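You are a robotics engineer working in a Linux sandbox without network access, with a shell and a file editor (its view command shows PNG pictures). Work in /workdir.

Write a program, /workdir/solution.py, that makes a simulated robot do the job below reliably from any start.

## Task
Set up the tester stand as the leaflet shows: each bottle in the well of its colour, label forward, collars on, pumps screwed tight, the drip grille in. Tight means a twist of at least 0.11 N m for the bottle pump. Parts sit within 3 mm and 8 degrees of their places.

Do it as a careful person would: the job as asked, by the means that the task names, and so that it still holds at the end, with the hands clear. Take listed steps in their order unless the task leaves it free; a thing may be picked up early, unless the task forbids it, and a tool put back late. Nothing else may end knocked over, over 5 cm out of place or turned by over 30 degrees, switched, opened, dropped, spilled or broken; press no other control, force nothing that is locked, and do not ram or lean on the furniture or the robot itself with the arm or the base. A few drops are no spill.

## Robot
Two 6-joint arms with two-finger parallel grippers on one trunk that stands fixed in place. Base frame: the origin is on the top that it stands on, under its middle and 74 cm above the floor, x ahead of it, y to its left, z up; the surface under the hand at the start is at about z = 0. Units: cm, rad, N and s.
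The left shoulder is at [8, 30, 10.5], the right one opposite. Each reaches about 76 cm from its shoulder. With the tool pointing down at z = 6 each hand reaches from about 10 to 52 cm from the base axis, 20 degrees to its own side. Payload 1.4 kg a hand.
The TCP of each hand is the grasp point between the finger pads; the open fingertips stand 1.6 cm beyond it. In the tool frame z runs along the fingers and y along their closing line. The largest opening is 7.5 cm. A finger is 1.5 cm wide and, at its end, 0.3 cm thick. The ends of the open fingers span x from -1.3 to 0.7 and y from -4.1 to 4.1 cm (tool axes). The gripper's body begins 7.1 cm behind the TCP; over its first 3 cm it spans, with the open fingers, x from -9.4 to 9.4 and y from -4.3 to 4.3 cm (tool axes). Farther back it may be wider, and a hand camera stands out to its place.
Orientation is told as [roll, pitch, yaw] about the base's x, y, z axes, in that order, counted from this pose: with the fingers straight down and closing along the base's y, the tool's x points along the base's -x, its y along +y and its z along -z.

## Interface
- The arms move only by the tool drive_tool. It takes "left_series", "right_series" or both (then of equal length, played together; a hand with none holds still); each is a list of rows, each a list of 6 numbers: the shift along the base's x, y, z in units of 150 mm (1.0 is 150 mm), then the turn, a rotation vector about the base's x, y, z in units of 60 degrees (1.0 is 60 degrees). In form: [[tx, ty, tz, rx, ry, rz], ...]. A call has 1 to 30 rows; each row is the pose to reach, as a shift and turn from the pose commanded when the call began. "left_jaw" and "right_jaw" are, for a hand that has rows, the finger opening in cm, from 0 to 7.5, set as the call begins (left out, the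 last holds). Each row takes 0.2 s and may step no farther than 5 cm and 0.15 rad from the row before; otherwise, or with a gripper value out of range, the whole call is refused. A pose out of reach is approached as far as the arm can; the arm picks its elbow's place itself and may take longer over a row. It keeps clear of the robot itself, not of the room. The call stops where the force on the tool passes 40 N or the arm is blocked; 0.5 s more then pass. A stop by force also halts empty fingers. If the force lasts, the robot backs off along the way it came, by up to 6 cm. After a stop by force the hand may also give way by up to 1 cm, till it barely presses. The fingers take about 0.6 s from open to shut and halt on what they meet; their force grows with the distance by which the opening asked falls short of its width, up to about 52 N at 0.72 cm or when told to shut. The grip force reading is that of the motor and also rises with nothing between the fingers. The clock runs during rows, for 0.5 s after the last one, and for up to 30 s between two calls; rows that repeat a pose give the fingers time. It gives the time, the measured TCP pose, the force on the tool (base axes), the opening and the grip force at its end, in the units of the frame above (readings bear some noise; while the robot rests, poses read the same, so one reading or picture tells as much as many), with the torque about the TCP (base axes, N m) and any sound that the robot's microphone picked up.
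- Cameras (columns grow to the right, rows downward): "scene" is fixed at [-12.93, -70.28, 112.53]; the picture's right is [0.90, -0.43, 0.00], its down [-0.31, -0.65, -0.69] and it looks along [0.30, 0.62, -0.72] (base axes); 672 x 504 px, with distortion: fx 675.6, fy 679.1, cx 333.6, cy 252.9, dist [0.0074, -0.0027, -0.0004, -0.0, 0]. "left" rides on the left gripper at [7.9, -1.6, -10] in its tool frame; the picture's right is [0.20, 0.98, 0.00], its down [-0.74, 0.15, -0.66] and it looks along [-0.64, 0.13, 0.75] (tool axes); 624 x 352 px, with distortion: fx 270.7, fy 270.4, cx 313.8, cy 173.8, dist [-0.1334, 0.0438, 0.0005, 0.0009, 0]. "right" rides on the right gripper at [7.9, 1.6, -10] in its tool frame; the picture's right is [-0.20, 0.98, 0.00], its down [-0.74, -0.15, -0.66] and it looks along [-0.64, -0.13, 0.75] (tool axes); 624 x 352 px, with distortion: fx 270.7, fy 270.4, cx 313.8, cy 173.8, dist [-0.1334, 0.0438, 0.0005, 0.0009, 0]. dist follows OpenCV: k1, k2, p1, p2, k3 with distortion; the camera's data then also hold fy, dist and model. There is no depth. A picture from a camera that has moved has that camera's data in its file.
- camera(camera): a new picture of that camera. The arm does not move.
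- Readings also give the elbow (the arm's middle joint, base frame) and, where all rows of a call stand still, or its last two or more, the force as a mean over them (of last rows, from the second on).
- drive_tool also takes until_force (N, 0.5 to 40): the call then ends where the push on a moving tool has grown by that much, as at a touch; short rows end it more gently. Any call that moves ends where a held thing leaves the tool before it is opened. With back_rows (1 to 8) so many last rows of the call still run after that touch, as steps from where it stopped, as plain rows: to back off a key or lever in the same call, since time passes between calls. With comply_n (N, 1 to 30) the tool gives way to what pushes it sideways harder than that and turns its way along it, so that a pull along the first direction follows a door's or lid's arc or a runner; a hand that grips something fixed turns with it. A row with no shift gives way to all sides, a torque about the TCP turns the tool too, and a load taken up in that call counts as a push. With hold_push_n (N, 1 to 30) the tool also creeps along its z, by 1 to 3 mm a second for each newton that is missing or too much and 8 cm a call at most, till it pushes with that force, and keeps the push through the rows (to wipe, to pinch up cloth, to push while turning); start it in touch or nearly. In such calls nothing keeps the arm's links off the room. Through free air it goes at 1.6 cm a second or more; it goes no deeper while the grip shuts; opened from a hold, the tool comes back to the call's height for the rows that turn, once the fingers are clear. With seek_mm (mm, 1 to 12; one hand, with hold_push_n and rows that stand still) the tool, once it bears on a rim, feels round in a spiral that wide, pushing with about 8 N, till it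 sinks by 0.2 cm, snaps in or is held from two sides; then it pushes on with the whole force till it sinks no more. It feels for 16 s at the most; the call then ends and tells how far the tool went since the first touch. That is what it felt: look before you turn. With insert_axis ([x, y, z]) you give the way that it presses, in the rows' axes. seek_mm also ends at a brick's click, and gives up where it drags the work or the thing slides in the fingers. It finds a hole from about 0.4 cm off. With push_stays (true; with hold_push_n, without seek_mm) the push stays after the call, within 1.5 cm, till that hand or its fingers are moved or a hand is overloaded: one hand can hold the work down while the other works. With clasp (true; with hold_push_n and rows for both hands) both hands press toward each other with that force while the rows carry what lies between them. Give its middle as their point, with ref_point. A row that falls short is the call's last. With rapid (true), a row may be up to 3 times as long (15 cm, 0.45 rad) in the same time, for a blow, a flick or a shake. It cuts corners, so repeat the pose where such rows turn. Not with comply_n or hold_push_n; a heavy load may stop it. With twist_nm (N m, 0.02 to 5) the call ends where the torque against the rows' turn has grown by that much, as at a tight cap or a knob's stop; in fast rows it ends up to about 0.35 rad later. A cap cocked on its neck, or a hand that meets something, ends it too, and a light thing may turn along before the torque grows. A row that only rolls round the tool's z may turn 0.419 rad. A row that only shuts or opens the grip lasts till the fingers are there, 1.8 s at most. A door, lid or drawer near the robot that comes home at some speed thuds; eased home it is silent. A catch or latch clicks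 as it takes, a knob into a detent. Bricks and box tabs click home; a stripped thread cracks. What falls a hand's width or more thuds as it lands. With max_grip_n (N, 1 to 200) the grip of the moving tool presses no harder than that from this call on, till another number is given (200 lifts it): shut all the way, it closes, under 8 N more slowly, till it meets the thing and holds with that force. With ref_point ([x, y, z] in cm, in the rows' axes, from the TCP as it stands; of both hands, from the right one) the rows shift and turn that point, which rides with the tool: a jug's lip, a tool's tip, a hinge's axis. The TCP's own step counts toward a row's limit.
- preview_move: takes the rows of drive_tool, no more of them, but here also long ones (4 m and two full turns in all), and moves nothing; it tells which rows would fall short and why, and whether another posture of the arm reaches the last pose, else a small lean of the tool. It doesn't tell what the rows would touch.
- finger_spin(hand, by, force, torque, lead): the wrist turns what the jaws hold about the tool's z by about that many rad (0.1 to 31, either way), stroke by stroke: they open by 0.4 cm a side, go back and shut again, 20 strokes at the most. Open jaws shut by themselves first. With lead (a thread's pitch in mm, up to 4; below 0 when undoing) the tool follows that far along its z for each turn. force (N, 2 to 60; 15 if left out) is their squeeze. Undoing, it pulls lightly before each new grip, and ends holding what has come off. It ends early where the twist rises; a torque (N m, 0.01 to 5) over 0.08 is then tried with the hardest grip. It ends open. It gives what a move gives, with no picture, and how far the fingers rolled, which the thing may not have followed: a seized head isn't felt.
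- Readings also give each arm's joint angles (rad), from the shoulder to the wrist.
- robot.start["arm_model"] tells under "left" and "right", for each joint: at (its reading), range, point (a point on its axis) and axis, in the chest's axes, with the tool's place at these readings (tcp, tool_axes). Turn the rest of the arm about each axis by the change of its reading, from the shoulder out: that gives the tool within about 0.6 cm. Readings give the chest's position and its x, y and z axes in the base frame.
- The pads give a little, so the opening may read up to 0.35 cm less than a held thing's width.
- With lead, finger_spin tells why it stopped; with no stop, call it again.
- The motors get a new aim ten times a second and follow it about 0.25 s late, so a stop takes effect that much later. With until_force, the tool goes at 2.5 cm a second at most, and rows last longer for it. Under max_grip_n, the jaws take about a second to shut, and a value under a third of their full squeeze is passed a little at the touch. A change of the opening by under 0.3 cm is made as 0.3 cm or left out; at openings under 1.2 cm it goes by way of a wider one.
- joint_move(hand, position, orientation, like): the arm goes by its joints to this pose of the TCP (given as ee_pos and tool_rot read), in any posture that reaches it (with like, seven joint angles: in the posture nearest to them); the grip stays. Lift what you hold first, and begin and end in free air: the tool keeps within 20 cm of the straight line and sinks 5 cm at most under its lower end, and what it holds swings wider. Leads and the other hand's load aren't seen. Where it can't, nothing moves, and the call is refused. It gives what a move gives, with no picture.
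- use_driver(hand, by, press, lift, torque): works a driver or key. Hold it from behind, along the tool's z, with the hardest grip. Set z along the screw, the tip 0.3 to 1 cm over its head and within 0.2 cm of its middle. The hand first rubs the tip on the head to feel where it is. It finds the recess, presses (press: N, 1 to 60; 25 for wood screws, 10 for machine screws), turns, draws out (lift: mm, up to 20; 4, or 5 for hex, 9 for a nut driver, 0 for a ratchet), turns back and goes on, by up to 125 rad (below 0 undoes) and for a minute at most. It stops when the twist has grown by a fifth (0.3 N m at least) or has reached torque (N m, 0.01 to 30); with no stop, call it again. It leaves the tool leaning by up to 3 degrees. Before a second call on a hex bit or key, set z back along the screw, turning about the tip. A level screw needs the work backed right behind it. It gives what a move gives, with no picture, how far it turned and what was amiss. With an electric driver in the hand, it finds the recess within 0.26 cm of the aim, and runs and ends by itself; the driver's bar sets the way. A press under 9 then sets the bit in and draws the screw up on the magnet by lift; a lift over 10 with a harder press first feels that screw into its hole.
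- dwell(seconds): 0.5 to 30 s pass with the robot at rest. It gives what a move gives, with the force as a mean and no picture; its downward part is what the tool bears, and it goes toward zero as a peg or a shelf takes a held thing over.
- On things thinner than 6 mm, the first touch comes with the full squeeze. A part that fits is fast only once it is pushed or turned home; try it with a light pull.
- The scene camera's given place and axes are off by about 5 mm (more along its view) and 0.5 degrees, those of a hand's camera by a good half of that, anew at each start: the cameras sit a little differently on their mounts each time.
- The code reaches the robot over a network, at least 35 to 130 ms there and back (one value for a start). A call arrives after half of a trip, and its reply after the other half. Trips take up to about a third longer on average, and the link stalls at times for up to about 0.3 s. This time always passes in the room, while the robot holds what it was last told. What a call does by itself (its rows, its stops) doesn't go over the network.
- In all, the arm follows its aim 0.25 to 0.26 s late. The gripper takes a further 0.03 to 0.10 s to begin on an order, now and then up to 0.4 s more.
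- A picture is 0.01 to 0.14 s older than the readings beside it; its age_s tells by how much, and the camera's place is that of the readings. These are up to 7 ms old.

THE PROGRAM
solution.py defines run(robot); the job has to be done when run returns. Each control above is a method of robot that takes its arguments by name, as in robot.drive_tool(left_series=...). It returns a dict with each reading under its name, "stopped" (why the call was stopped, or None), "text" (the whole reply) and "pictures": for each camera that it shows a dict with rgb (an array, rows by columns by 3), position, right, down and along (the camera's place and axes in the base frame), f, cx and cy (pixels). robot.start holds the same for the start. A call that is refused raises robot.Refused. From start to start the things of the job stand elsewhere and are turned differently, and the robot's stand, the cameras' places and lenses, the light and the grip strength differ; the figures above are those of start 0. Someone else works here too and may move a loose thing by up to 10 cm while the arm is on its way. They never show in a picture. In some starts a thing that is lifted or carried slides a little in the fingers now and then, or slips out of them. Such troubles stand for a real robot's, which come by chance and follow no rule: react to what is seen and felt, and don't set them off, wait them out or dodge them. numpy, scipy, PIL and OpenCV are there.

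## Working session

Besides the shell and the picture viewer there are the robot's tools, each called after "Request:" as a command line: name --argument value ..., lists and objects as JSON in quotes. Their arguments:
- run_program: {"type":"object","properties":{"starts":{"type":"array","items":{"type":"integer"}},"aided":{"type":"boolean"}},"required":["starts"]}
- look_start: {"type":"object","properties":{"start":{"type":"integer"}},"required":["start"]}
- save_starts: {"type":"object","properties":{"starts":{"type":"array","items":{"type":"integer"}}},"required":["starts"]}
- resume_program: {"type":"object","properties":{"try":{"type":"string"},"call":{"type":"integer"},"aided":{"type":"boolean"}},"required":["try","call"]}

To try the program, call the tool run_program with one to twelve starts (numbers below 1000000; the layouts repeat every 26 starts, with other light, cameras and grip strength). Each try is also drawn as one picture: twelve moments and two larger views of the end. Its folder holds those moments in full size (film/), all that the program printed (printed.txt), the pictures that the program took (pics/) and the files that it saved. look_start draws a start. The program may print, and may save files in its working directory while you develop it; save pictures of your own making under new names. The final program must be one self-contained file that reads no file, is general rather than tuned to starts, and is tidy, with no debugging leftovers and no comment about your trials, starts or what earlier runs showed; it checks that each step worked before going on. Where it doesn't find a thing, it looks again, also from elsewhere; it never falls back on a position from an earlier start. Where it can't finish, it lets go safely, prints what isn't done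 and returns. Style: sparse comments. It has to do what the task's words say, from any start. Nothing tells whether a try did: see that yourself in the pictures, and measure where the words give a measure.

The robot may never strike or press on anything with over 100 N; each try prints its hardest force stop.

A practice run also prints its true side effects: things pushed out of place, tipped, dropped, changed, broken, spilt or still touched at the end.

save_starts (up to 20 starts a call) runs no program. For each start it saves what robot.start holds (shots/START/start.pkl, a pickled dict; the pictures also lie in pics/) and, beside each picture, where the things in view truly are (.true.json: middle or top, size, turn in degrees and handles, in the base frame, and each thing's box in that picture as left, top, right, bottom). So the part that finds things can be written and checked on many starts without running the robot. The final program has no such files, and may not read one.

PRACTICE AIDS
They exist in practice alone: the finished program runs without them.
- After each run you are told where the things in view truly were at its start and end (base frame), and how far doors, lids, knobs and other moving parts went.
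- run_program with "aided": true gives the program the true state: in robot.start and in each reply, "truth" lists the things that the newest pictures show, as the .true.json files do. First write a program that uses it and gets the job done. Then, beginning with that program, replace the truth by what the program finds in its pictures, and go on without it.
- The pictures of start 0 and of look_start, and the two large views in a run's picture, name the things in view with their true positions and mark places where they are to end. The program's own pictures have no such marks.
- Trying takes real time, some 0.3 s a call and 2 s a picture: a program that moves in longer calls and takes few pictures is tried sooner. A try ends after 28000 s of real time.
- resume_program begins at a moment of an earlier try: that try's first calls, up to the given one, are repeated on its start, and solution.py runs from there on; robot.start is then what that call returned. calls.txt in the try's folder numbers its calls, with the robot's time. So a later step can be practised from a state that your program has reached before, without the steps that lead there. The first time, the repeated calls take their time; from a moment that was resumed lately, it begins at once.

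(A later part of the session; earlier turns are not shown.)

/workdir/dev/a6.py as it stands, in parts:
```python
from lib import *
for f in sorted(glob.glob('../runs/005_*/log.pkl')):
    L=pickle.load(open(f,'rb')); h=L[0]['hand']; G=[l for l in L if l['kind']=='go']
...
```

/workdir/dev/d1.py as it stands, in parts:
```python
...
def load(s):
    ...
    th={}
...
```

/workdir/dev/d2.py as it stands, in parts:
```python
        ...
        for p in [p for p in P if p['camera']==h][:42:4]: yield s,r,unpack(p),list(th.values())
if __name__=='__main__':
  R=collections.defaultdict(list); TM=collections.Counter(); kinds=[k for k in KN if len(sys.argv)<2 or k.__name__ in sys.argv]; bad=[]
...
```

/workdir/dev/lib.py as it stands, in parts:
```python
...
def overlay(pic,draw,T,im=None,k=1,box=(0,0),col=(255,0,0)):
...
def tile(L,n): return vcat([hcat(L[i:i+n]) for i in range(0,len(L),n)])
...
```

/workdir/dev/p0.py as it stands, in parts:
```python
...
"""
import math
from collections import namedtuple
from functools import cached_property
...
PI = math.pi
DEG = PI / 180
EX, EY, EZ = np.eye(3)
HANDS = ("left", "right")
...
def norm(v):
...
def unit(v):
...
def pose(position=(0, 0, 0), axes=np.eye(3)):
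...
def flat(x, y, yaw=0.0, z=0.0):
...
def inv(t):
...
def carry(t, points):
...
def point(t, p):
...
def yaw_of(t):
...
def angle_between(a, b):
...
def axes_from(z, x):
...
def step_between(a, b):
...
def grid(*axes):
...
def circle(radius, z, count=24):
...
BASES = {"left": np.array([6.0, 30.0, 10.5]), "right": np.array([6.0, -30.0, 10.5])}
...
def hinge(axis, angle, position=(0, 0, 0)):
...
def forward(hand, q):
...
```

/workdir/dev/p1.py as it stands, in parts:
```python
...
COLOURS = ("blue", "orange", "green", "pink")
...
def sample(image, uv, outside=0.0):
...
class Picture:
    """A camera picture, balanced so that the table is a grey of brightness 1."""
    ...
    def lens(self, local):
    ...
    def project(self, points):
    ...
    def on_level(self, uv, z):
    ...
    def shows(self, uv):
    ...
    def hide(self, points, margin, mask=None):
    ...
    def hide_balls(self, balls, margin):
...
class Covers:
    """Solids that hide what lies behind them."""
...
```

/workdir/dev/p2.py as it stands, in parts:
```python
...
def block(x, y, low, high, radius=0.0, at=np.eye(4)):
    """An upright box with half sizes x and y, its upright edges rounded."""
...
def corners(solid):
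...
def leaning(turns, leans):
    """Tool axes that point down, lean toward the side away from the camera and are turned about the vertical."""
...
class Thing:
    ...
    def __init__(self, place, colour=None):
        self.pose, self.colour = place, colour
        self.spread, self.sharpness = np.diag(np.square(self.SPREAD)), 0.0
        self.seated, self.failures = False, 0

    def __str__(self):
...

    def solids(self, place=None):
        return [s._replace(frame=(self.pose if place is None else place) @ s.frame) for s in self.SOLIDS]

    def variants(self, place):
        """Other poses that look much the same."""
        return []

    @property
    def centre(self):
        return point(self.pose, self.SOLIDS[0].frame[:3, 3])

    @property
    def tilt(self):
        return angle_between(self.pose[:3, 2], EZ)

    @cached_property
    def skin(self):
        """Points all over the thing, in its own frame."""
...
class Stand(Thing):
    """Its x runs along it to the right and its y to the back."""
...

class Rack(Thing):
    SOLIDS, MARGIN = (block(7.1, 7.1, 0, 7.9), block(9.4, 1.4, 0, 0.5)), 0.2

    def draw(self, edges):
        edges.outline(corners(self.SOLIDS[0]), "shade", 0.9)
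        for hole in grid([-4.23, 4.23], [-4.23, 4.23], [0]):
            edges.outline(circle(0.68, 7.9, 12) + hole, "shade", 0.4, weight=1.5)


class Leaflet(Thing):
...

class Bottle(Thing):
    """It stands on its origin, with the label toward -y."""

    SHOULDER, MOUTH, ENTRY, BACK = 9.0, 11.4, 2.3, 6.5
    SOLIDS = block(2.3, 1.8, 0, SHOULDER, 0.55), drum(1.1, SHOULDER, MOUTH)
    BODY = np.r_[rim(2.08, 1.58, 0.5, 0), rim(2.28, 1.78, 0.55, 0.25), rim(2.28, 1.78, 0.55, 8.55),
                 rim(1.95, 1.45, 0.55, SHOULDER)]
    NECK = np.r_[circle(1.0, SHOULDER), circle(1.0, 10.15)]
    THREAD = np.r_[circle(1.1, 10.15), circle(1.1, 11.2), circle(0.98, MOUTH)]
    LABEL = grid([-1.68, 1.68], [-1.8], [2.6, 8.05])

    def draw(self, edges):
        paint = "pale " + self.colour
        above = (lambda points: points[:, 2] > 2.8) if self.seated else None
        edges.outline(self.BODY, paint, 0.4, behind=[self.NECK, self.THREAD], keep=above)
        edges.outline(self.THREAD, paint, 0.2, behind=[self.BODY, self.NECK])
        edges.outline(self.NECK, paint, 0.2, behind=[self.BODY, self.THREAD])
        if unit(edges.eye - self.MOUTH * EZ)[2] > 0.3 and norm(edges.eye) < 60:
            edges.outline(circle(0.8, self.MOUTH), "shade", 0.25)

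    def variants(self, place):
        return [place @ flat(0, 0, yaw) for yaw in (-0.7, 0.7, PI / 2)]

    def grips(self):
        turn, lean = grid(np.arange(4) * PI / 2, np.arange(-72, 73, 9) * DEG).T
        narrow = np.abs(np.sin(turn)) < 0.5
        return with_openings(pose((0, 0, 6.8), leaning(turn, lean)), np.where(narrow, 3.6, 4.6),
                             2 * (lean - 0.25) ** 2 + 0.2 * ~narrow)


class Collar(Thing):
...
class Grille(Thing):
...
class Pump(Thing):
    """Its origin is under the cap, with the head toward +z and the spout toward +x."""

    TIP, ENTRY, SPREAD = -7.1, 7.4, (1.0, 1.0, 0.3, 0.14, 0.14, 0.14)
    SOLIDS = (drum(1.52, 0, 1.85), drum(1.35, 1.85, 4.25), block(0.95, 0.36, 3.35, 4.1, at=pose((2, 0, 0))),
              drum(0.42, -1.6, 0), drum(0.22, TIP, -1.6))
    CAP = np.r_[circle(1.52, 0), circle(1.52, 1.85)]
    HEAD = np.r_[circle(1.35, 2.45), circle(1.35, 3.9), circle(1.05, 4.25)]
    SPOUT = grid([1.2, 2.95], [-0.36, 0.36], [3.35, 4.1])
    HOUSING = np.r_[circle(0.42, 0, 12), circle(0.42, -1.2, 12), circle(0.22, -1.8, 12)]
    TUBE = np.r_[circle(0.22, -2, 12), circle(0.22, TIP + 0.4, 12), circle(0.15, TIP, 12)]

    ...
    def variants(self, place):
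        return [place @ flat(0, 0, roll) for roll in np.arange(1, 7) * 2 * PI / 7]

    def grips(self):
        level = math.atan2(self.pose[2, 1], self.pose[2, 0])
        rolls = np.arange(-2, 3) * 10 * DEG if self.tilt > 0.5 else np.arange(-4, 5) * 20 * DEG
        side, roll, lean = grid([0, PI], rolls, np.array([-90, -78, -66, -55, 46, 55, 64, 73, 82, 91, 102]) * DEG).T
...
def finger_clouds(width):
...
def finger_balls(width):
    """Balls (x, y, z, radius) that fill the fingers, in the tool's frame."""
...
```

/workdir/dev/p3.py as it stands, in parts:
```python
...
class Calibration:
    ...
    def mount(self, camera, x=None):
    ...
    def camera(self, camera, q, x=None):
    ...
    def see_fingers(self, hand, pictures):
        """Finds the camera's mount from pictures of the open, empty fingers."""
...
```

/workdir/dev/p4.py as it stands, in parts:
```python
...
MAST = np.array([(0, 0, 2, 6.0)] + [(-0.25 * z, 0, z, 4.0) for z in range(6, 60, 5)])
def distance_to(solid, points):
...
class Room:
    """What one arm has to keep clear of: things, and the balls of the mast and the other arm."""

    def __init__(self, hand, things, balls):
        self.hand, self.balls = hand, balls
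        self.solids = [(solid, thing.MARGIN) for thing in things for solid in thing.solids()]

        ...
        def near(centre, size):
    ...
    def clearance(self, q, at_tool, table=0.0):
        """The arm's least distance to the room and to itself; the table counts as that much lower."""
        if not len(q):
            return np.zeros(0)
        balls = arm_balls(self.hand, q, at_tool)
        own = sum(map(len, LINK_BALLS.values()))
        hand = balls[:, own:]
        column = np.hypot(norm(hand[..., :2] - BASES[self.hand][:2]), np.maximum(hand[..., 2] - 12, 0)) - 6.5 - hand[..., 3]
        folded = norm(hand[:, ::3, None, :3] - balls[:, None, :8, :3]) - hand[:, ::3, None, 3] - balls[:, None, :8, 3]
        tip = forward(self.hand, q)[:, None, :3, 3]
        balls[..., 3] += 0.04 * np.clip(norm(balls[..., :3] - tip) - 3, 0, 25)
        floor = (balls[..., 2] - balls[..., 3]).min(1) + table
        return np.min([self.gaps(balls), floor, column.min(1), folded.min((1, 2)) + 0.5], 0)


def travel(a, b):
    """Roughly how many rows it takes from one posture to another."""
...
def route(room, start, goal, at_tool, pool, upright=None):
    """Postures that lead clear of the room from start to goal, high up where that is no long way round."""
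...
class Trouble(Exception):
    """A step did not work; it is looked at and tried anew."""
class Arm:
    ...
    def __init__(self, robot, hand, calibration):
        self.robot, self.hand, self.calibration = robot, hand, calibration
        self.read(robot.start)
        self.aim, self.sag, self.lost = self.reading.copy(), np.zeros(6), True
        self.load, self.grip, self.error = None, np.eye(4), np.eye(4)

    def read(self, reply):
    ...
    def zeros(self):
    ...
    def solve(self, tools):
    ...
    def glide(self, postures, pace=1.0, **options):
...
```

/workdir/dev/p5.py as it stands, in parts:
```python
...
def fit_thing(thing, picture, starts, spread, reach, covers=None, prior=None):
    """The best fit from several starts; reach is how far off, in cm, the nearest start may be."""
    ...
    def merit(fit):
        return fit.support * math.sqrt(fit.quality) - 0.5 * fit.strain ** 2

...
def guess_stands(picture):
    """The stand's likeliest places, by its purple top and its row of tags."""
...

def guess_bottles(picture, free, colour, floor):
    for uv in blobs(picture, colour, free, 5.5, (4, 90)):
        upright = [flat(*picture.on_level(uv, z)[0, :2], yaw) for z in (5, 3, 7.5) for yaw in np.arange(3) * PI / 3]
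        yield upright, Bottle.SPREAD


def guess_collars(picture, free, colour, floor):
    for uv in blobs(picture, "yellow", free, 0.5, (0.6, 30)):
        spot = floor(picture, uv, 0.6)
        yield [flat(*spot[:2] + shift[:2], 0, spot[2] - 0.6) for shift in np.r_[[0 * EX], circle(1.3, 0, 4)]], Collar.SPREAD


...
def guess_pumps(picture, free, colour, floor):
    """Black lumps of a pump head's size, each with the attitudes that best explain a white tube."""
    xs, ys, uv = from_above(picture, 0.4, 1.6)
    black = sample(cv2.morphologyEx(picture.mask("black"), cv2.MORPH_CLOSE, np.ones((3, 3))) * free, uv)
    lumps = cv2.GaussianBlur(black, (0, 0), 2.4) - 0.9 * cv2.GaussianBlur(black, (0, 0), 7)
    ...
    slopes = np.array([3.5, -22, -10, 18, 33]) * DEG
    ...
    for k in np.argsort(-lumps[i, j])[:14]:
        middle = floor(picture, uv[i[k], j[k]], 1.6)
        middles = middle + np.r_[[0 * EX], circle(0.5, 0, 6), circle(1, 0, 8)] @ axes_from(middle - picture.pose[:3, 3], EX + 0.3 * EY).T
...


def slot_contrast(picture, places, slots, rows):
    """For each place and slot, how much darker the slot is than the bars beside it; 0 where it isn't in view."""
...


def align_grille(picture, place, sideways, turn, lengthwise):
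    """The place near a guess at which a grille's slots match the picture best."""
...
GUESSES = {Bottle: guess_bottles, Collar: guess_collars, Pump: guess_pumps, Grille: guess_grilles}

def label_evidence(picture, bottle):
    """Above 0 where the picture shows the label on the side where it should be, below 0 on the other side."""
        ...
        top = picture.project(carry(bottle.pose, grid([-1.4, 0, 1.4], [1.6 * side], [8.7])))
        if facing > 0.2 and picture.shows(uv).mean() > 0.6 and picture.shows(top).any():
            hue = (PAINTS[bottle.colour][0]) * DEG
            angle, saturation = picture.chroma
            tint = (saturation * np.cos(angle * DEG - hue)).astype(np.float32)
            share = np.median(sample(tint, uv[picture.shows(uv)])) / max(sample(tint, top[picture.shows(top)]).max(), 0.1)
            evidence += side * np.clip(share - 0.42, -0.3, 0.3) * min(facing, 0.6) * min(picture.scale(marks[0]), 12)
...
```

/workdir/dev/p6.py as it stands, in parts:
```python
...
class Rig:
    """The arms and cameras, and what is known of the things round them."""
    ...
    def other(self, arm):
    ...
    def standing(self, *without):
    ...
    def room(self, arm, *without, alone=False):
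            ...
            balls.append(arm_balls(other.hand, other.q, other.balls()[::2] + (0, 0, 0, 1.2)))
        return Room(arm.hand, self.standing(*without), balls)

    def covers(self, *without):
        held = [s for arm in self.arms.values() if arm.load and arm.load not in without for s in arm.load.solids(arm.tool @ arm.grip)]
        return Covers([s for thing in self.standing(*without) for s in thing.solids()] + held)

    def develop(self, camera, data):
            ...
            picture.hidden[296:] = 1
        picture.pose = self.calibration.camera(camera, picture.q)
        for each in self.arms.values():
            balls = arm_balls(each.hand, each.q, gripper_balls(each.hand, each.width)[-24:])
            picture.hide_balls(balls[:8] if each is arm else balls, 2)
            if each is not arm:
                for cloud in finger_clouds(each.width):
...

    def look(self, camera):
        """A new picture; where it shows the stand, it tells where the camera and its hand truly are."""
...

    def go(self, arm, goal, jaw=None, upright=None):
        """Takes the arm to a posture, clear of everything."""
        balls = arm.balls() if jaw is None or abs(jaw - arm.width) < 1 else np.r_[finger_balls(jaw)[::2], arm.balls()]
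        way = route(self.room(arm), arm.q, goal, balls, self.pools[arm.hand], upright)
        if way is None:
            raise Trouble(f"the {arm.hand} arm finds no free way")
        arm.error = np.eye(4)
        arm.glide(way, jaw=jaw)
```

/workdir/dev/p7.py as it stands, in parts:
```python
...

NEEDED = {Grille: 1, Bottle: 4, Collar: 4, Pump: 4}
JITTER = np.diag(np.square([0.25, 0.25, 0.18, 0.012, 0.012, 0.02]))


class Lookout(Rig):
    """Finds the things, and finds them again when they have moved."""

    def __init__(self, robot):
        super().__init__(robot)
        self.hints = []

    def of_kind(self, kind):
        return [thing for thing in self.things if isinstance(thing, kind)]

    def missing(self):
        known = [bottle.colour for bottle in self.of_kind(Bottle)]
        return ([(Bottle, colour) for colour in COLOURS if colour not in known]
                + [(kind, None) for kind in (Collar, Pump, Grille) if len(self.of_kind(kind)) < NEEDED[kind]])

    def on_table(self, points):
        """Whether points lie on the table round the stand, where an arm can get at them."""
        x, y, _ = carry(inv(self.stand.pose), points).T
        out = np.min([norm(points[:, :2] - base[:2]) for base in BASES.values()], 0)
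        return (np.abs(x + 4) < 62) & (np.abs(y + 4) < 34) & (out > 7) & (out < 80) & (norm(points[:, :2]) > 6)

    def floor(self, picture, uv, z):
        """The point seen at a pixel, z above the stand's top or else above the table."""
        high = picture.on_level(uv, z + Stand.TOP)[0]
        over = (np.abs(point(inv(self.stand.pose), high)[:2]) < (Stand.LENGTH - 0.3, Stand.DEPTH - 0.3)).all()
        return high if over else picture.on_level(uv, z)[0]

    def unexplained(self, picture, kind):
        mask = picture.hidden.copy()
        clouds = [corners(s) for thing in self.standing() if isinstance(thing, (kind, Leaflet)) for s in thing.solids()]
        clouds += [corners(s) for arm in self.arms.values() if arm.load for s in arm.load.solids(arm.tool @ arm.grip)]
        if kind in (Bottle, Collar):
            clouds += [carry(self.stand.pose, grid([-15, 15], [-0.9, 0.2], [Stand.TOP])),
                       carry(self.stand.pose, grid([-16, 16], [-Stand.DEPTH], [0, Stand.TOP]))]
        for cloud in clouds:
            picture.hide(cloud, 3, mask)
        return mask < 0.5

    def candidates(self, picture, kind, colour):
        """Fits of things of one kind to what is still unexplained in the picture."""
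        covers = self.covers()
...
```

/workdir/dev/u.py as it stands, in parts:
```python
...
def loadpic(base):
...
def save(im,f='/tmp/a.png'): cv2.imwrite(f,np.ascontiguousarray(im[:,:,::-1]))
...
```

View /tmp/a.png

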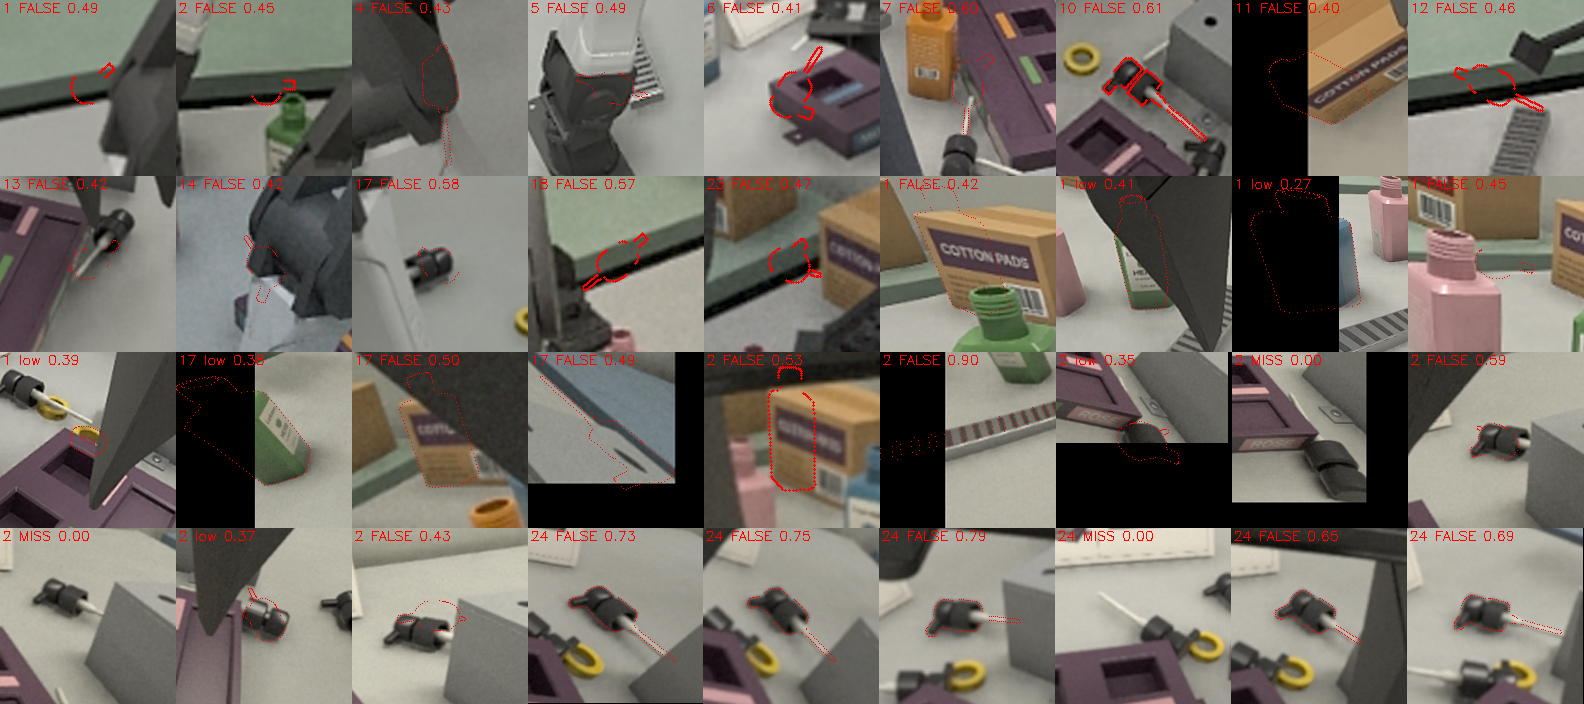

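```bash
cd /workdir/dev; python - <<'E'
s=open('p2.py').read()
s=s.replace('''        self.spread, self.sharpness = np.diag(np.square(self.SPREAD)), 0.0
        self.seated, self.failures = False, 0
''','''        self.spread, self.merit, self.views = np.diag(np.square(self.SPREAD)), 0.0, []
        self.sure, self.seated, self.failures, self.label = False, False, 0, 0.0
''')
s=s.replace('''    @property
    def centre(self):''','''    def odds(self, place):
        """How natural it is for the thing to rest like that."""
        return 1.0

    @property
    def centre(self):''')
s=s.replace('''for roll in np.arange(1, 7) * 2 * PI / 7]
''','''for roll in np.arange(1, 7) * 2 * PI / 7]

    def odds(self, place):
        return 0.82 + 0.18 * math.exp(-0.5 * ((place[2, 3] - 1.65) / 0.5) ** 2 - 0.5 * ((place[2, 2] + 0.06) / 0.12) ** 2)
''').replace("(1.0, 1.0, 0.3, 0.14, 0.14, 0.14)","(1.2, 1.2, 0.6, 0.14, 0.14, 0.14)")
s=s.replace('''class Rack(Thing):
''','''class Rack(Thing):
    BESIDE_STAND = flat(32.0, -1.45)
''')
s=s.replace('''class Bottle(Thing):''','''class Wall(Thing):
    SOLIDS = (block(150, 20, 0, 100, at=pose((0, 20, 0))),)


class Bottle(Thing):''').replace('''    LABEL = grid([-1.68, 1.68], [-1.8], [2.6, 8.05])
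''','')
open('p2.py','w').write(s)
s=open('p5.py').read()
s=s.replace("return fit.support * math.sqrt(fit.quality) - 0.5","return fit.support * math.sqrt(fit.quality) * thing.odds(fit.pose) - 0.5")
s=s.replace('''        spot = floor(picture, uv, 0.6)
        yield [flat(*spot[:2] + shift[:2], 0, spot[2] - 0.6) for shift in np.r_[[0 * EX], circle(1.3, 0, 4)]], Collar.SPREAD
''','''        yield [pose(spot + shift - 0.6 * EZ) for spot in floors(picture, uv, 0.6)
               for shift in np.r_[[0 * EX], circle(1.3, 0, 4)]], Collar.SPREAD
''')
a=s.index("        middle = floor(picture, uv[i[k]"); b=s.index("def slot_contrast")
s=s[:a]+'''        starts = []
        for middle in floors(picture, uv[i[k], j[k]], 1.6):
            across = axes_from(middle - picture.pose[:3, 3], EX + 0.3 * EY)
            middles = middle + np.r_[[0 * EX], circle(0.5, 0, 6), circle(1, 0, 8)] @ across.T
            scores = sample(white, picture.project(carry(pose(middles[:, None], axes), tube))).mean(-1)
            scores -= 0.12 * norm(middles - middle)[:, None]
            if scores.max() > 0.2 or lumps[i[k], j[k]] > 0.4:
                best = [np.unravel_index((scores - 9 * skip).argmax(), scores.shape) for skip in (~level, level)]
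                starts += [pose(middles[m], axes[n]) @ flat(0, 0, roll, -2.0) for m, n in best for roll in (-1.35, 1.35)]
        if starts:
            yield starts, Pump.SPREAD


'''+s[b:]
s=s.replace("colour, floor)","colour, floors)")
s=s.replace("def label_evidence(picture, bottle):","def label_evidence(picture, bottle, covers):").replace('''        if facing > 0.2 and picture.shows(uv).mean() > 0.6 and picture.shows(top).any():
''','''        seen = picture.shows(uv) & ~covers.block(picture.pose[:3, 3], marks)
        if facing > 0.2 and seen.mean() > 0.6 and picture.shows(top).any():
''').replace("uv[picture.shows(uv)])) / max","uv[seen])) / max")
open('p5.py','w').write(s)
s=open('p4.py').read()
s=s.replace('''    def __init__(self, hand, things, balls):
        self.hand, self.balls = hand, balls
''','''    def __init__(self, hand, things, balls, ground=0.0):
        self.hand, self.balls, self.ground = hand, balls, ground
''').replace('''        floor = (balls[..., 2] - balls[..., 3]).min(1) + table
''','''        floor = (balls[:, own - 5:, 2] - balls[:, own - 5:, 3]).min(1) + table - self.ground
''')
s=s.replace("        self.load, self.grip, self.error = None, np.eye(4), np.eye(4)\n","        self.load, self.grip, self.error, self.parked = None, np.eye(4), np.eye(4), False\n")
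open('p4.py','w').write(s)
s=open('p6.py').read()
s=s.replace('''        return Room(arm.hand, self.standing(*without), balls)
''','''        all_bottles_known = sum(isinstance(thing, Bottle) and thing.merit > 1 for thing in self.things) == len(COLOURS)
        return Room(arm.hand, self.standing(*without), balls, 0.0 if all_bottles_known or alone else 10.3)
''')
s=s.replace('''        picture.pose = self.calibration.camera(camera, picture.q)
        for each in self.arms.values():
''','''        picture.pose = self.calibration.camera(camera, picture.q)
        picture.hide_balls(MAST, 1)
        for each in self.arms.values():
            picture.hide(corners(block(5, 5, 0, 11, 5, flat(*BASES[each.hand][:2]))), 1)
''')
s=s[:s.index("    def go(self")]+'''    def go(self, arm, goal, jaw=None, upright=None):
        """Takes the arm to a posture, clear of everything, with the other arm out of the way."""
        self.park(self.other(arm))
        self.steer(arm, goal, jaw, upright)

    def steer(self, arm, goal, jaw=None, upright=None):
        balls = arm.balls() if jaw is None or abs(jaw - arm.width) < 1 else np.r_[finger_balls(jaw)[::2], arm.balls()]
        way = route(self.room(arm), arm.q, goal, balls, self.pools[arm.hand], upright)
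        if way is None:
            raise Trouble(f"the {arm.hand} arm finds no free way")
        arm.error, arm.parked = np.eye(4), False
        arm.glide(way, jaw=jaw)

    def resting(self, arm, swing):
        outward = hinge(2, swing * np.sign(BASES[arm.hand][1]), BASES[arm.hand] * (1, 1, 0))
        return arm.solve(outward @ pose((25, 0, 21), leaning([0], [0.3])[0]))[0]

    def park(self, arm):
        if not arm.parked:
            postures = np.array([self.resting(arm, swing) for swing in (0.8, 1.2, 0.4, 1.6)])
            self.steer(arm, postures[self.room(arm).clearance(postures, arm.balls()).round(1).argmax()])
            arm.parked = True
'''
open('p6.py','w').write(s)
s=open('p7.py').read()
s=s[:s.index("class Lookout")]+'''class Lookout(Rig):
    """Finds the things, and finds them again when they have moved. A thing is sure once it was seen well from near."""

    def __init__(self, robot):
        super().__init__(robot)
        self.random, self.blanks = np.random.default_rng(0), {}
        self.cells, self.scanned, self.searched = np.zeros((0, 3)), np.zeros(0), 0

    def of_kind(self, kind, colour=None):
        return [thing for thing in self.things if isinstance(thing, kind) and colour in (None, thing.colour)]

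    def missing(self):
        wanted = [(Bottle, colour, 1) for colour in COLOURS] + [(Collar, None, 4), (Pump, None, 4), (Grille, None, 1)]
        return [(kind, colour) for kind, colour, count in wanted if sum(t.sure for t in self.of_kind(kind, colour)) < count]

    def on_table(self, points):
        """Whether points lie on the table round the stand, where an arm can get at them."""
        x, y, _ = carry(inv(self.stand.pose), points).T
        out = np.min([norm(points[:, :2] - base[:2]) for base in BASES.values()], 0)
        return (np.abs(x + 4) < 60) & (np.abs(y + 4) < 34) & (out > 7) & (out < 80) & (norm(points[:, :2]) > 6)

    def floors(self, picture, uv, z):
        """The points seen at a pixel that are z above the table or above the stand's top."""
        spots = [picture.on_level(uv, z + level)[0] for level in (0, Stand.TOP)]
        low, high = [(np.abs(point(inv(self.stand.pose), p)[:2]) < (Stand.LENGTH, Stand.DEPTH)).all() for p in spots]
        return spots[1:] if low else spots if high else spots[:1]

    def in_view(self, picture, thing):
        marks = carry(thing.pose, thing.skin)
        return np.mean(picture.shows(picture.project(marks)) & ~self.covers(thing, sure=True).block(picture.pose[:3, 3], marks))

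    def unexplained(self, picture, kind):
        mask = picture.hidden.copy()
        clouds = [corners(s) for t in self.standing() if t.sure and isinstance(t, (kind, Leaflet)) for s in t.solids()]
        clouds += [corners(s) for arm in self.arms.values() if arm.load for s in arm.load.solids(arm.tool @ arm.grip)]
        if kind in (Bottle, Collar):
            clouds.append(carry(self.stand.pose, grid([-15, 15], [-0.9, 0.2], [Stand.TOP])))
            if point(inv(self.stand.pose), picture.pose[:3, 3])[1] < -Stand.DEPTH:
                clouds.append(carry(self.stand.pose, grid([-16, 16], [-Stand.DEPTH], [0, Stand.TOP])))
        for cloud in clouds:
            picture.hide(cloud, 2, mask)
        return mask < 0.5

    def candidates(self, picture, kind, colour):
        """Things of one kind, fitted to what is still unexplained in the picture."""
        covers = self.covers(sure=True)
        for starts, spread in GUESSES[kind](picture, self.unexplained(picture, kind), colour, self.floors):
            thing = kind(starts[0], colour)
            if self.on_table(thing.centre[None])[0] and self.in_view(picture, thing) > 0.15:
                fit = fit_thing(thing, picture, starts, spread, {Grille: 0.3, Bottle: 1.8}.get(kind, 0.9), covers)
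                thing.pose, thing.spread = fit.pose, fit.covariance
                thing.merit = fit.quality ** 2 * fit.share * thing.odds(fit.pose) * min(picture.scale(thing.centre), 14)
                if fit.quality > (0.2 if kind is Grille else 0.38) and fit.support > 6:
                    yield thing, fit

    def judge(self, thing, fit, picture):
        """Reads a bottle's label, and tells whether the picture leaves no doubt about the thing."""
        scale = picture.scale(thing.centre)
        if isinstance(thing, Bottle) and scale > 6.5 and fit.quality > 0.5:
            thing.label += label_evidence(picture, thing, self.covers(thing, sure=True))
            if thing.label < 0:
                thing.pose, thing.label = thing.pose @ flat(0, 0, PI), -thing.label
        if isinstance(thing, Grille):
            ends = carry(thing.pose, grid([-15, -13, 13, 15], [0], [Grille.TOP]))
            seen = picture.shows(picture.project(ends)) & ~self.covers(thing, sure=True).block(picture.pose[:3, 3], ends)
            return fit.quality > 0.5 and fit.share > 0.5 and scale > 7 and (seen[:2].all() or seen[2:].all())
        eased = 0.04 * min(len(thing.views), 3)
        return (fit.quality > 0.58 - eased and fit.share > 0.6 - 1.5 * eased and scale > 9 - 12 * eased
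                and (thing.label > 0.35 or not isinstance(thing, Bottle)))

    def discover(self, picture, kind, colour):
        found = sorted(self.candidates(picture, kind, colour), key=lambda item: -item[0].merit)
        stale = [old for old in self.of_kind(kind, colour) if not old.sure]
        apart = {Grille: 15.0, Bottle: 5.0}.get(kind, 2.8)
        for thing, fit in found:
            rivals = [old for old in self.of_kind(kind, colour) if norm(old.centre - thing.centre) < apart]
            if any(old not in stale for old in rivals):
                continue
            stale = [old for old in stale if old not in rivals]
            for old in rivals:
                if isinstance(thing, Bottle) and old.pose[:3, 0] @ thing.pose[:3, 0] < 0:
                    thing.pose = thing.pose @ flat(0, 0, PI)
                thing.views, thing.failures = old.views, old.failures
                thing.label = old.label * (abs(old.pose[:3, 0] @ thing.pose[:3, 0]) > 0.85)
            thing.sure = self.judge(thing, fit, picture) and (kind, colour) in self.missing()
            if thing.sure or all(thing.merit > 0.8 * old.merit for old in rivals):
                self.things = [old for old in self.things if old not in rivals] + [thing]
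        for old in stale:
            if picture.camera != "scene" and picture.scale(old.centre) > 6 and self.in_view(picture, old) > 0.7:
                old.merit *= 0.3
        keep = (kind, colour) in self.missing()
        self.things = [t for t in self.things if t.sure or t not in self.of_kind(kind, colour) or (keep and t.merit > 0.15)]

    def refit(self, thing, picture, slack=1.0):
        """Fits a known thing anew; None where the picture shows too little of it."""
        if self.in_view(picture, thing) < 0.2:
            return None
        spread, start = thing.spread + slack ** 2 * JITTER, thing.pose
        if isinstance(thing, Grille):
            start = align_grille(picture, start, 0.6, 0.025, 2)
        fit = fit_thing(thing, picture, [start], spread, 0.3 if isinstance(thing, Grille) else 0.5 + 0.3 * slack,
                        self.covers(thing, sure=True), start)
        return fit if fit.share > 0.2 and fit.expected > 10 else None

    def check(self, thing, picture):
        """Follows a sure thing in a new picture; tells whether it was seen where it should be."""
        scale = picture.scale(thing.centre)
        if picture.camera == "scene":
            fit = self.refit(thing, picture, 2.0)
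        else:
            fit = self.refit(thing, picture) if scale > 7 else None
        if fit is None:
            return False
        if fit.quality > 0.42 and fit.strain < 5:
            if scale > 8 and picture.camera != "scene" and fit.share > 0.3:
                thing.pose, thing.spread = fit.pose, fit.covariance
                self.judge(thing, fit, picture)
            return True
        if fit.share > 0.5 and (scale > 9 or fit.quality < (0.03 if isinstance(thing, Grille) else 0.2)):
            self.doubt(thing)
        return False

    def doubt(self, thing):
        """The thing may have moved: it is looked for anew, beginning round its last place."""
        thing.sure, thing.seated, thing.merit, thing.label, thing.views = False, False, 1.5, 0.0, []
        self.scanned *= np.where(norm(self.cells - thing.centre) < 16, 0.0, 0.8)

    def notice(self, picture):
        """Brings all that is known up to date with a picture; gives the things that it confirms."""
        confirmed = [t for t in self.standing(self.stand, *self.fixtures) if t.sure and not t.seated and self.check(t, picture)]
        for kind, colour in self.missing():
            self.discover(picture, kind, colour)
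        eye = picture.pose[:3, 3]
        seen = picture.shows(picture.project(self.cells)) & ~self.covers(sure=True).block(eye, self.cells)
        sharpness = np.minimum(picture.scale(self.cells) * np.sqrt(np.abs(unit(eye - self.cells)[:, 2])) / 7, 1)
        self.scanned = np.maximum(self.scanned, seen * sharpness * (0.6 if picture.camera == "scene" else 1))
        for fixture in self.fixtures:
            if isinstance(fixture, (Rack, Leaflet)) and picture.camera != "scene" and picture.scale(fixture.centre) > 5:
                fit = fit_thing(fixture, picture, [fixture.pose], fixture.spread + JITTER * 0.2, 2.0, self.covers(fixture, sure=True))
                if fit.quality > 0.45 and fit.support > 15:
                    fixture.pose, fixture.spread = flat(*fit.pose[:2, 3], yaw_of(fit.pose)), fit.covariance + JITTER * 0.5
        return confirmed

    def best_view(self, arms, points, gain, avoid=()):
        """The arm and posture whose picture gains most; gain(scales, directions) rates each point from each posture."""
        options = []
        for arm in arms:
            pool, blank = self.pools[arm.hand], self.blanks[arm.hand]
            pool = pool[self.random.random(len(pool)) < min(1.0, 150 / len(points) + 0.2)]
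            cameras = forward(arm.hand, pool) @ self.calibration.mount(arm.hand)
            local = carry(inv(cameras), points)
            scales = blank.focal[0] / norm(local) * blank.shows(blank.lens(local))
            directions = unit(cameras[:, None, :3, 3] - points)
            effort = 1 + travel(arm.q, pool) / 45 + 0.25 * (not self.other(arm).parked)
            for q in avoid:
                effort *= 1 + 3 * np.exp(-0.5 * (norm(pool - q) / 0.7) ** 2)
            gains = gain(scales, directions) / effort[:, None]
            best = np.argsort(-gains.sum(1))[:90]
            best = best[self.room(arm).clearance(pool[best], arm.balls(7.5)) > 2.3][:25]
            options += [(gains[k], cameras[k, :3, 3], arm, pool[k]) for k in best]
        covers = Covers([s for t in self.standing() if t.sure and not isinstance(t, Collar) for s in t.solids()])
        worth = [gains[~covers.block(eye, points)].sum() for gains, eye, _, _ in options]
        if not options or max(worth) <= 0:
            raise Trouble("no free place to look from")
        return options[int(np.argmax(worth))][2:]

    def look_from(self, arm, q):
        self.go(arm, q, 7.5)
        picture = self.look(arm.hand)
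        return picture, self.notice(picture)

    def look_for(self, kinds):
        """One more picture, from where it helps most with unsure things of these kinds and with unseen table."""
        lacking = [(kind, colour) for kind, colour in self.missing() if kind in kinds]
        unsure = [t for t in self.things if not t.sure and (type(t), t.colour) in lacking]
        unsure = sorted(unsure, key=lambda t: -t.merit * 0.6 ** len(t.views))[:14]
        marks = [carry(t.pose, t.skin[np.linspace(0, len(t.skin) - 1, 6).astype(int)] * 1.15) + 0.4 * EZ for t in unsure]
        if self.scanned.mean() > 0.85:
            self.scanned *= 0.4

        def gain(scales, directions):
            gains = np.zeros(scales.shape)
            for k, thing in enumerate(unsure):
                own = slice(6 * k, 6 * k + 6)
                way = directions[:, own].mean(1)
                appeal = min(thing.merit, 2.0) * 0.6 ** len(thing.views) * (0.3 + (scales[:, own] > 0).mean(1) ** 3)
                for earlier in thing.views:
                    appeal = appeal * np.minimum(0.15 + angle_between(way, earlier), 1)
                if isinstance(thing, Bottle):
                    appeal = appeal * (0.3 + np.minimum(1.4 * np.abs(way @ thing.pose[:3, 1]), 0.7))
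                gains[:, own] = appeal[:, None] * np.clip((scales[:, own] - 5) / 6, 0, 1) ** 2
            rest = slice(6 * len(unsure), None)
            sharpness = np.minimum(scales[:, rest] * np.sqrt(np.abs(directions[:, rest, 2])) / 7, 1)
            gains[:, rest] = 0.06 * np.maximum(sharpness - self.scanned, 0) * (1.2 - self.scanned)
            return gains

        arm, q = self.best_view(self.arms.values(), np.concatenate(marks + [self.cells]), gain)
        self.go(arm, q, 7.5)
        picture = self.look(arm.hand)
        for thing in unsure:
            if picture.scale(thing.centre) > 6 and picture.shows(picture.project(thing.centre)):
                thing.views.append(unit(picture.pose[:3, 3] - thing.centre))
        self.notice(picture)

    def search(self, *kinds, pictures=30):
        """Looks round until all things of these kinds are sure."""
        for _ in range(pictures):
            if not any(kind in kinds for kind, _ in self.missing()):
                return True
            self.look_for(kinds)
        return False

    def find_stand(self):
        for swings in ((0.8, 0.8), (1.6, 1.6), (0.0, 0.0), (1.6, 0.0), (0.0, 1.6)):
            for arm, swing in zip(self.arms.values(), swings):
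                arm.glide([self.resting(arm, 0.0), self.resting(arm, swing)], jaw=7.5)
                arm.parked = swing == 0.8
            picture = self.look("scene")
            guesses = guess_stands(picture)
            fit = fit_thing(Stand(guesses[0]), picture, guesses, (2, 2, 0.8, 0.009, 0.009, 0.06), 1.5)
            stand = Stand(flat(*fit.pose[:2, 3], yaw_of(fit.pose)))
            uv = picture.project(carry(fit.pose, Stand.TAGS[:, None] + grid([-1.5, -0.5, 0.5, 1.5], [0], [0])))
            shares = np.array([sample(picture.mask(colour), uv).mean(1) for colour in COLOURS])
            order = max(itertools.permutations(range(4)), key=lambda order: shares[order, range(4)].sum())
            if fit.quality > 0.4 and (shares[order, range(4)] > 0.25).sum() >= 3:
                stand.colours, stand.sure = [COLOURS[k] for k in order], True
                self.stand, self.calibration.origin = stand, stand.pose
                return
        raise Trouble("the stand is not in sight")

    def get_bearings(self):
        """Finds the stand and what is round it, and learns where the cameras and hands truly are."""
        fingers = {hand: [self.develop(hand, self.robot.start["pictures"][hand])] for hand in HANDS}
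        self.find_stand()
        for hand in HANDS:
            fingers[hand].append(self.develop(hand, self.robot.camera(camera=hand)["pictures"][hand]))
            self.calibration.see_fingers(hand, fingers[hand])
            blank = self.blanks[hand] = fingers[hand][1]
            blank.hidden, blank.pose = np.zeros_like(blank.hidden), self.calibration.mount(hand)
            blank.hidden[:8], blank.hidden[290:], blank.hidden[:, :10], blank.hidden[:, -10:] = 1, 1, 1, 1
            for cloud in finger_clouds(7.5):
                blank.hide(cloud, 8)
        cells = grid(np.arange(-35, 90, 3.5), np.arange(-95, 95, 3.5), [1.2])
        scene, at = self.look("scene"), self.stand.pose
        leaflet, rack = Leaflet(at), Rack(at @ Rack.BESIDE_STAND)
        starts = [at @ flat(x, y, 0.03) for x in np.arange(-14, 23, 4) for y in (27, 30, 33)]
        fit = fit_thing(leaflet, scene, starts, (3, 2, 0.1, 0.003, 0.003, 0.08), 3)
        leaflet.pose, leaflet.spread = fit.pose, np.diag(np.square((1.5, 1.5, 0.1, 0.003, 0.003, 0.03)))
        rack.spread = np.diag(np.square((0.4, 0.4, 0.1, 0.003, 0.003, 0.01)))
        self.fixtures = [leaflet, rack, Wall(at @ flat(0, max((inv(at) @ fit.pose)[1, 3], 30) + 11))]
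        for fixture in self.fixtures:
            fixture.sure = True
        inside = np.min([distance_to(s, cells) for t in self.fixtures for s in t.solids()], 0) < 0.5
        cells[distance_to(self.stand.solids()[0], cells) < 0, 2] += Stand.TOP
        self.cells = cells[self.on_table(cells) & ~inside]
        self.scanned = np.zeros(len(self.cells))
        self.notice(scene)
        for arm in sorted(self.arms.values(), key=lambda arm: norm(BASES[arm.hand] - at[:3, 3])):
            self.calibrate(arm)

    def calibrate(self, arm):
        marks = np.r_[Stand.TAGS, Stand.TAGS, grid([-16, 16], [-6, 6], [Stand.TOP])] + 0.3 * EZ
        visited = []
        while len(visited) < 8 and sum(s[0] == arm.hand for s in self.calibration.sightings) < 4:
            _, q = self.best_view([arm], carry(self.stand.pose, marks), lambda scales, directions: np.minimum(scales, 11)
                                  * np.minimum(directions[..., 2], 0.7), visited)
            visited.append(q)
            self.look_from(arm, q)
            if len(visited) == 2:
                self.notice(self.look("scene"))
'''
s=s.replace("NEEDED = {Grille: 1, Bottle: 4, Collar: 4, Pump: 4}\n","").replace(", self.searched = np.zeros((0, 3)), np.zeros(0), 0"," = np.zeros((0, 3)), np.zeros(0)")
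open('p7.py','w').write(s)
s=open('p6.py').read()
s=s.replace('''    def covers(self, *without):''','''    def covers(self, *without, sure=True):''').replace("for thing in self.standing(*without) for s in thing.solids()] + held)","for thing in self.standing(*without) if thing.sure for s in thing.solids()] + held)").replace(", sure=True):","):")
open('p6.py','w').write(s)
s=open('p7.py').read().replace(", sure=True)",")").replace("(sure=True)","()"); open('p7.py','w').write(s)
s=open('p0.py').read().replace("import math\n","import itertools\nimport math\n"); open('p0.py','w').write(s)
E
cat > dv.py <<'E'
import pickle as _pk, time as _time, traceback as _tb
np.set_printoptions(precision=3,suppress=True,linewidth=170)
LOG=[]; RIG=[]
def rel(T,G):
    d=step_between(G,T); return '(%.2f %.2f %.2f|%.1f %.1f %.1f)'%(*d[:3],*(d[3:]/DEG))
def snap(r): return [(type(t).__name__,t.colour,t.pose.copy(),t.sure,t.seated,float(t.merit)) for t in [r.stand]+r.fixtures+r.things if t]
class Proxy:
    def __init__(s,robot): s._r=robot; s.start=robot.start; s.Refused=robot.Refused; s.n=0; s.t=0; s.calls=[]
    def __getattr__(s,k):
        f=getattr(s._r,k)
        def g(**kw):
            if LOG and 'things' not in LOG[-1] and RIG: LOG[-1]['things']=snap(RIG[0])
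            o=f(**kw); s.n+=1; s.t=o.get('time',s.t); s.truth=o.get('truth',getattr(s,'truth',None))
            s.calls.append((s.n,k,{a:b for a,b in kw.items() if 'series' not in a},{a:b for a,b in o.items() if a not in('pictures','truth','arm_model')},{h:(a.aim.copy(),a.sag.copy()) for h,a in RIG[0].arms.items()} if RIG else None))
            return o
        return g
_look=Rig.look
def _lk(self,camera):
    if not RIG: RIG.append(self)
    n=len(self.calibration.sightings); p=_look(self,camera)
    LOG.append(dict(n=self.robot.n,cam=camera,pose=p.pose.copy(),tool=p.tool,q=p.q,width=p.width,hidden=np.packbits(p.hidden>.5),stand=len(self.calibration.sightings)>n,x=self.calibration.x.copy(),truth=self.robot.truth,grip={h:a.grip.copy() for h,a in self.arms.items() if a.load}))
    return p
Rig.look=_lk
def say(*a): print('#%d'%RIG[0].robot.n if RIG else '#',*a)
def dump():
    if LOG and RIG: LOG[-1].setdefault('things',snap(RIG[0]))
    _pk.dump(dict(pics=LOG,calls=RIG[0].robot.calls if RIG else []),open('log.pkl','wb'))
def save_state(r,name):
    def plain(o): return {k:v for k,v in o.__dict__.items() if k not in('calibration','robot','skin','load','reply')}
    _pk.dump(dict(n=r.robot.n,cal=plain(r.calibration),arms={h:plain(a) for h,a in r.arms.items()},things=[(type(t).__name__,plain(t)) for t in [r.stand]+r.fixtures+r.things],
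      blanks={h:{k:v for k,v in b.__dict__.items() if k in('hidden','pose','focal','centre','dist')} for h,b in r.blanks.items()},cells=r.cells,scanned=r.scanned),open(name,'wb'))
def load_state(r,path):
    d=_pk.load(open(path,'rb')); r.calibration.__dict__.update(d['cal']); r.robot.n=d['n']; r.cells,r.scanned=d['cells'],d['scanned']; RIG.append(r)
    for h,a in r.arms.items(): a.__dict__.update(d['arms'][h])
    for h,b in d['blanks'].items(): r.blanks[h]=Picture.__new__(Picture); r.blanks[h].__dict__.update(b)
    L=[]
    for k,v in d['things']: t=globals()[k](v['pose']); t.__dict__.update(v); L.append(t)
    r.stand,r.fixtures,r.things=L[0],L[1:4],L[4:]
E
cat > e2.py <<'E'
def run(robot):
    t0=_time.process_time(); r=Lookout(Proxy(robot))
    try:
        r.get_bearings(); say('bearings',r.robot.t,[(h,sum(s[0]==h for s in r.calibration.sightings)) for h in HANDS],'missing',len(r.missing()))
        ok=r.search(Grille,Bottle,Collar,Pump); say('search',ok,r.robot.t,len(LOG),'cpu %.0f'%(_time.process_time()-t0),[(k.__name__,c) for k,c in r.missing()]); save_state(r,'s0.pkl')
    except Exception: print(_tb.format_exc()[-900:])
    dump()
E
cat > v.py <<'E'
from lib import *
import sys
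def runlog(run):
    d=glob.glob('/workdir/runs/%s'%run)[0]; return d,pickle.load(open(d+'/log.pkl','rb'))
def getpic(d,l):
    f=glob.glob(d+'/pics/%03d_%s.png'%(l['n'],l['cam'])) or sorted(glob.glob(d+'/pics/*_*.png'))[[x['n'] for x in l['all']].index(l['n'])+3:]
    p=Picture(loadpic(f[0][:-4]),l['cam']); p.pose=l['pose']; p.tool=l['tool']; p.q=l['q']; p.width=l['width']; p.hidden=np.unpackbits(l['hidden']).reshape(p.hidden.shape).astype(np.float32); return p
def things(l):
    L=[]
    for k,c,T,sure,seated,m in l['things']:
        t=globals()[k](T,c); t.sure,t.seated,t.merit=sure,seated,m; L.append(t)
    return L
def show(d,l,k=1.0):
    p=getpic(d,l); im=(255*np.clip(p.rgb*.62,0,1)**.8).astype(np.uint8); im[p.hidden>.5,2]+=25; im=cv2.resize(im,None,fx=k,fy=k,interpolation=cv2.INTER_CUBIC)
    for t in things(l):
        if hasattr(t,'draw') and (p.project(t.centre)>-300).all():
            try: overlay(p,t.draw,t.pose,im,k,(-.5+.5/k,)*2,(255,0,0) if t.sure else (0,255,255))
            except Exception as e: pass
    if p.camera!='scene': im=im[::-1,::-1].copy()
    cv2.putText(im,'%d %s'%(l['n'],'S' if l['stand'] else ''),(3,14),0,.5,(255,255,0)); return im
if __name__=='__main__':
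    d,L=runlog(sys.argv[1]); k=float(sys.argv[2]); N=[int(x) for x in sys.argv[3:]]
    for l in L['pics']: l['all']=L['pics']
    save(tile([show(d,min(L['pics'],key=lambda l:abs(l['n']-n)),k) for n in N],max(1,int(2.6/k))))
E
./mk.sh dv.py e2.py
```

```text
(no output)
```

Request:
run_program --starts '[4,16]'

```text
start 4: the program crashed; ended at 87 s after 35 calls; force stops 0; side effects: none; picture: runs/007_start4/film.png
truly, at the start (base frame, cm): blue tester bottle middle [41.4, 3.0, 5.7], turned -67.0 degrees; tester collar middle [43.7, -6.6, 0.5], turned -39.0 degrees; orange tester bottle middle [32.9, 16.9, 5.7], turned -69.0 degrees; tester collar middle [24.5, -9.8, 0.5], turned 146.0 degrees; green tester bottle middle [42.1, 14.8, 5.7], turned 31.0 degrees; tester collar middle [16.1, -17.1, 0.5], turned 4.0 degrees; pink tester bottle middle [46.1, -14.1, 5.7], turned 100.0 degrees; tester collar middle [42.9, -66.2, 0.5], turned 141.0 degrees; drip grille middle [15.1, 5.0, 0.7], turned -105.0 degrees; bottle pump middle [18.9, -56.5, 1.5], turned -106.0 degrees; bottle pump middle [20.4, -63.9, 1.5], turned 147.0 degrees; bottle pump middle [18.5, -38.4, 1.5], turned -46.0 degrees; bottle pump middle [20.5, -48.8, 1.5], turned -103.0 degrees; leaflet middle [64.2, -35.6, 13.3], turned -90.0 degrees; sealed cotton pads carton middle [68.0, 27.0, 4.5], turned -89.0 degrees; sealed tint gloves carton middle [68.0, 55.0, 4.5], turned -82.0 degrees
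truly, at the end (base frame, cm): blue tester bottle middle [41.4, 3.0, 5.7], turned -67.0 degrees; tester collar middle [43.7, -6.6, 0.5], turned -39.0 degrees; orange tester bottle middle [32.9, 16.9, 5.7], turned -69.0 degrees; tester collar middle [24.5, -9.8, 0.5], turned 146.0 degrees; green tester bottle middle [42.1, 14.8, 5.7], turned 31.0 degrees; tester collar middle [16.1, -17.1, 0.5], turned 4.0 degrees; pink tester bottle middle [46.1, -14.1, 5.7], turned 100.0 degrees; tester collar middle [42.9, -66.2, 0.5], turned 141.0 degrees; drip grille middle [15.1, 5.0, 0.7], turned -105.0 degrees; bottle pump middle [18.9, -56.5, 1.5], turned -106.0 degrees; bottle pump middle [20.4, -63.9, 1.5], turned 147.0 degrees; bottle pump middle [18.5, -38.4, 1.5], turned -46.0 degrees; bottle pump middle [20.5, -48.8, 1.5], turned -103.0 degrees; leaflet middle [64.2, -35.6, 13.3], turned -90.0 degrees
#26 bearings 58.9 [('left', 4), ('right', 4)] missing 5
#35 search True 86.8 16 cpu 20 []
Traceback (most recent call last):
  File "solution.py", line 1767, in run
    dump()
    ~~~~^^
  File "solution.py", line 1747, in dump
    _pk.dump(dict(pics=LOG,calls=RIG[0].robot.calls if RIG else []),open('log.pkl','wb'))
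    ~~~~~~~~^^^^^^^^^^^^^^^^^^^^^^^^^^^^^^^^^^^^^^^^^^^^^^^^^^^^^^^^^^^^^^^^^^^^^^^^^^^^^
AttributeError: Can't get local object 'Proxy.__getattr__.<locals>.g'

start 16: the program crashed; ended at 221 s after 89 calls; force stops 0; side effects: none; picture: runs/007_start16/film.png
truly, at the start (base frame, cm): blue tester bottle middle [79.2, 40.0, 5.7], turned 15.0 degrees; tester collar middle [22.4, 30.5, 0.5], turned -27.0 degrees; orange tester bottle middle [79.0, 13.6, 5.7], turned -177.0 degrees; tester collar middle [31.8, 28.5, 0.5], turned 99.0 degrees; green tester bottle middle [70.9, 23.3, 5.7], turned 112.0 degrees; tester collar middle [57.2, 8.5, 0.5], turned -157.0 degrees; pink tester bottle middle [62.5, 32.7, 5.7], turned -3.0 degrees; tester collar middle [46.1, 6.1, 0.5], turned -154.0 degrees; drip grille middle [46.7, 52.6, 0.7], turned 43.0 degrees; bottle pump middle [31.4, 27.1, 1.5], turned 59.0 degrees; bottle pump middle [55.4, 8.3, 1.9], turned -46.0 degrees; bottle pump middle [5.2, 11.3, 1.5], turned 92.0 degrees; bottle pump middle [29.0, -1.6, 1.5], turned 9.0 degrees; leaflet middle [53.0, -16.0, 13.3], turned -138.0 degrees
truly, at the end (base frame, cm): blue tester bottle middle [79.2, 40.0, 5.7], turned 15.0 degrees; tester collar middle [22.4, 30.5, 0.5], turned -27.0 degrees; orange tester bottle middle [79.0, 13.6, 5.7], turned -177.0 degrees; tester collar middle [31.8, 28.5, 0.5], turned 99.0 degrees; green tester bottle middle [70.9, 23.3, 5.7], turned 112.0 degrees; tester collar middle [57.2, 8.5, 0.5], turned -157.0 degrees; pink tester bottle middle [62.5, 32.7, 5.7], turned -3.0 degrees; tester collar middle [46.1, 6.1, 0.5], turned -154.0 degrees; drip grille middle [46.7, 52.6, 0.7], turned 43.0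 degrees; bottle pump middle [31.4, 27.1, 1.5], turned 59.0 degrees; bottle pump middle [55.4, 8.3, 1.9], turned -46.0 degrees; bottle pump middle [5.2, 11.3, 1.5], turned 92.0 degrees; bottle pump middle [29.0, -1.6, 1.5], turned 9.0 degrees; gift tray middle [-30.8, -54.1, 1.8], turned -135.0 degrees; leaflet middle [53.0, -16.0, 13.3], turned -138.0 degrees
#25 bearings 57.6 [('left', 4), ('right', 4)] missing 7
#89 search False 220.5 42 cpu 38 [('Bottle', 'blue'), ('Bottle', 'orange')]
Traceback (most recent call last):
  File "solution.py", line 1767, in run
    dump()
    ~~~~^^
  File "solution.py", line 1747, in dump
    _pk.dump(dict(pics=LOG,calls=RIG[0].robot.calls if RIG else []),open('log.pkl','wb'))
    ~~~~~~~~^^^^^^^^^^^^^^^^^^^^^^^^^^^^^^^^^^^^^^^^^^^^^^^^^^^^^^^^^^^^^^^^^^^^^^^^^^^^^
AttributeError: Can't get local object 'Proxy.__getattr__.<locals>.g'
```

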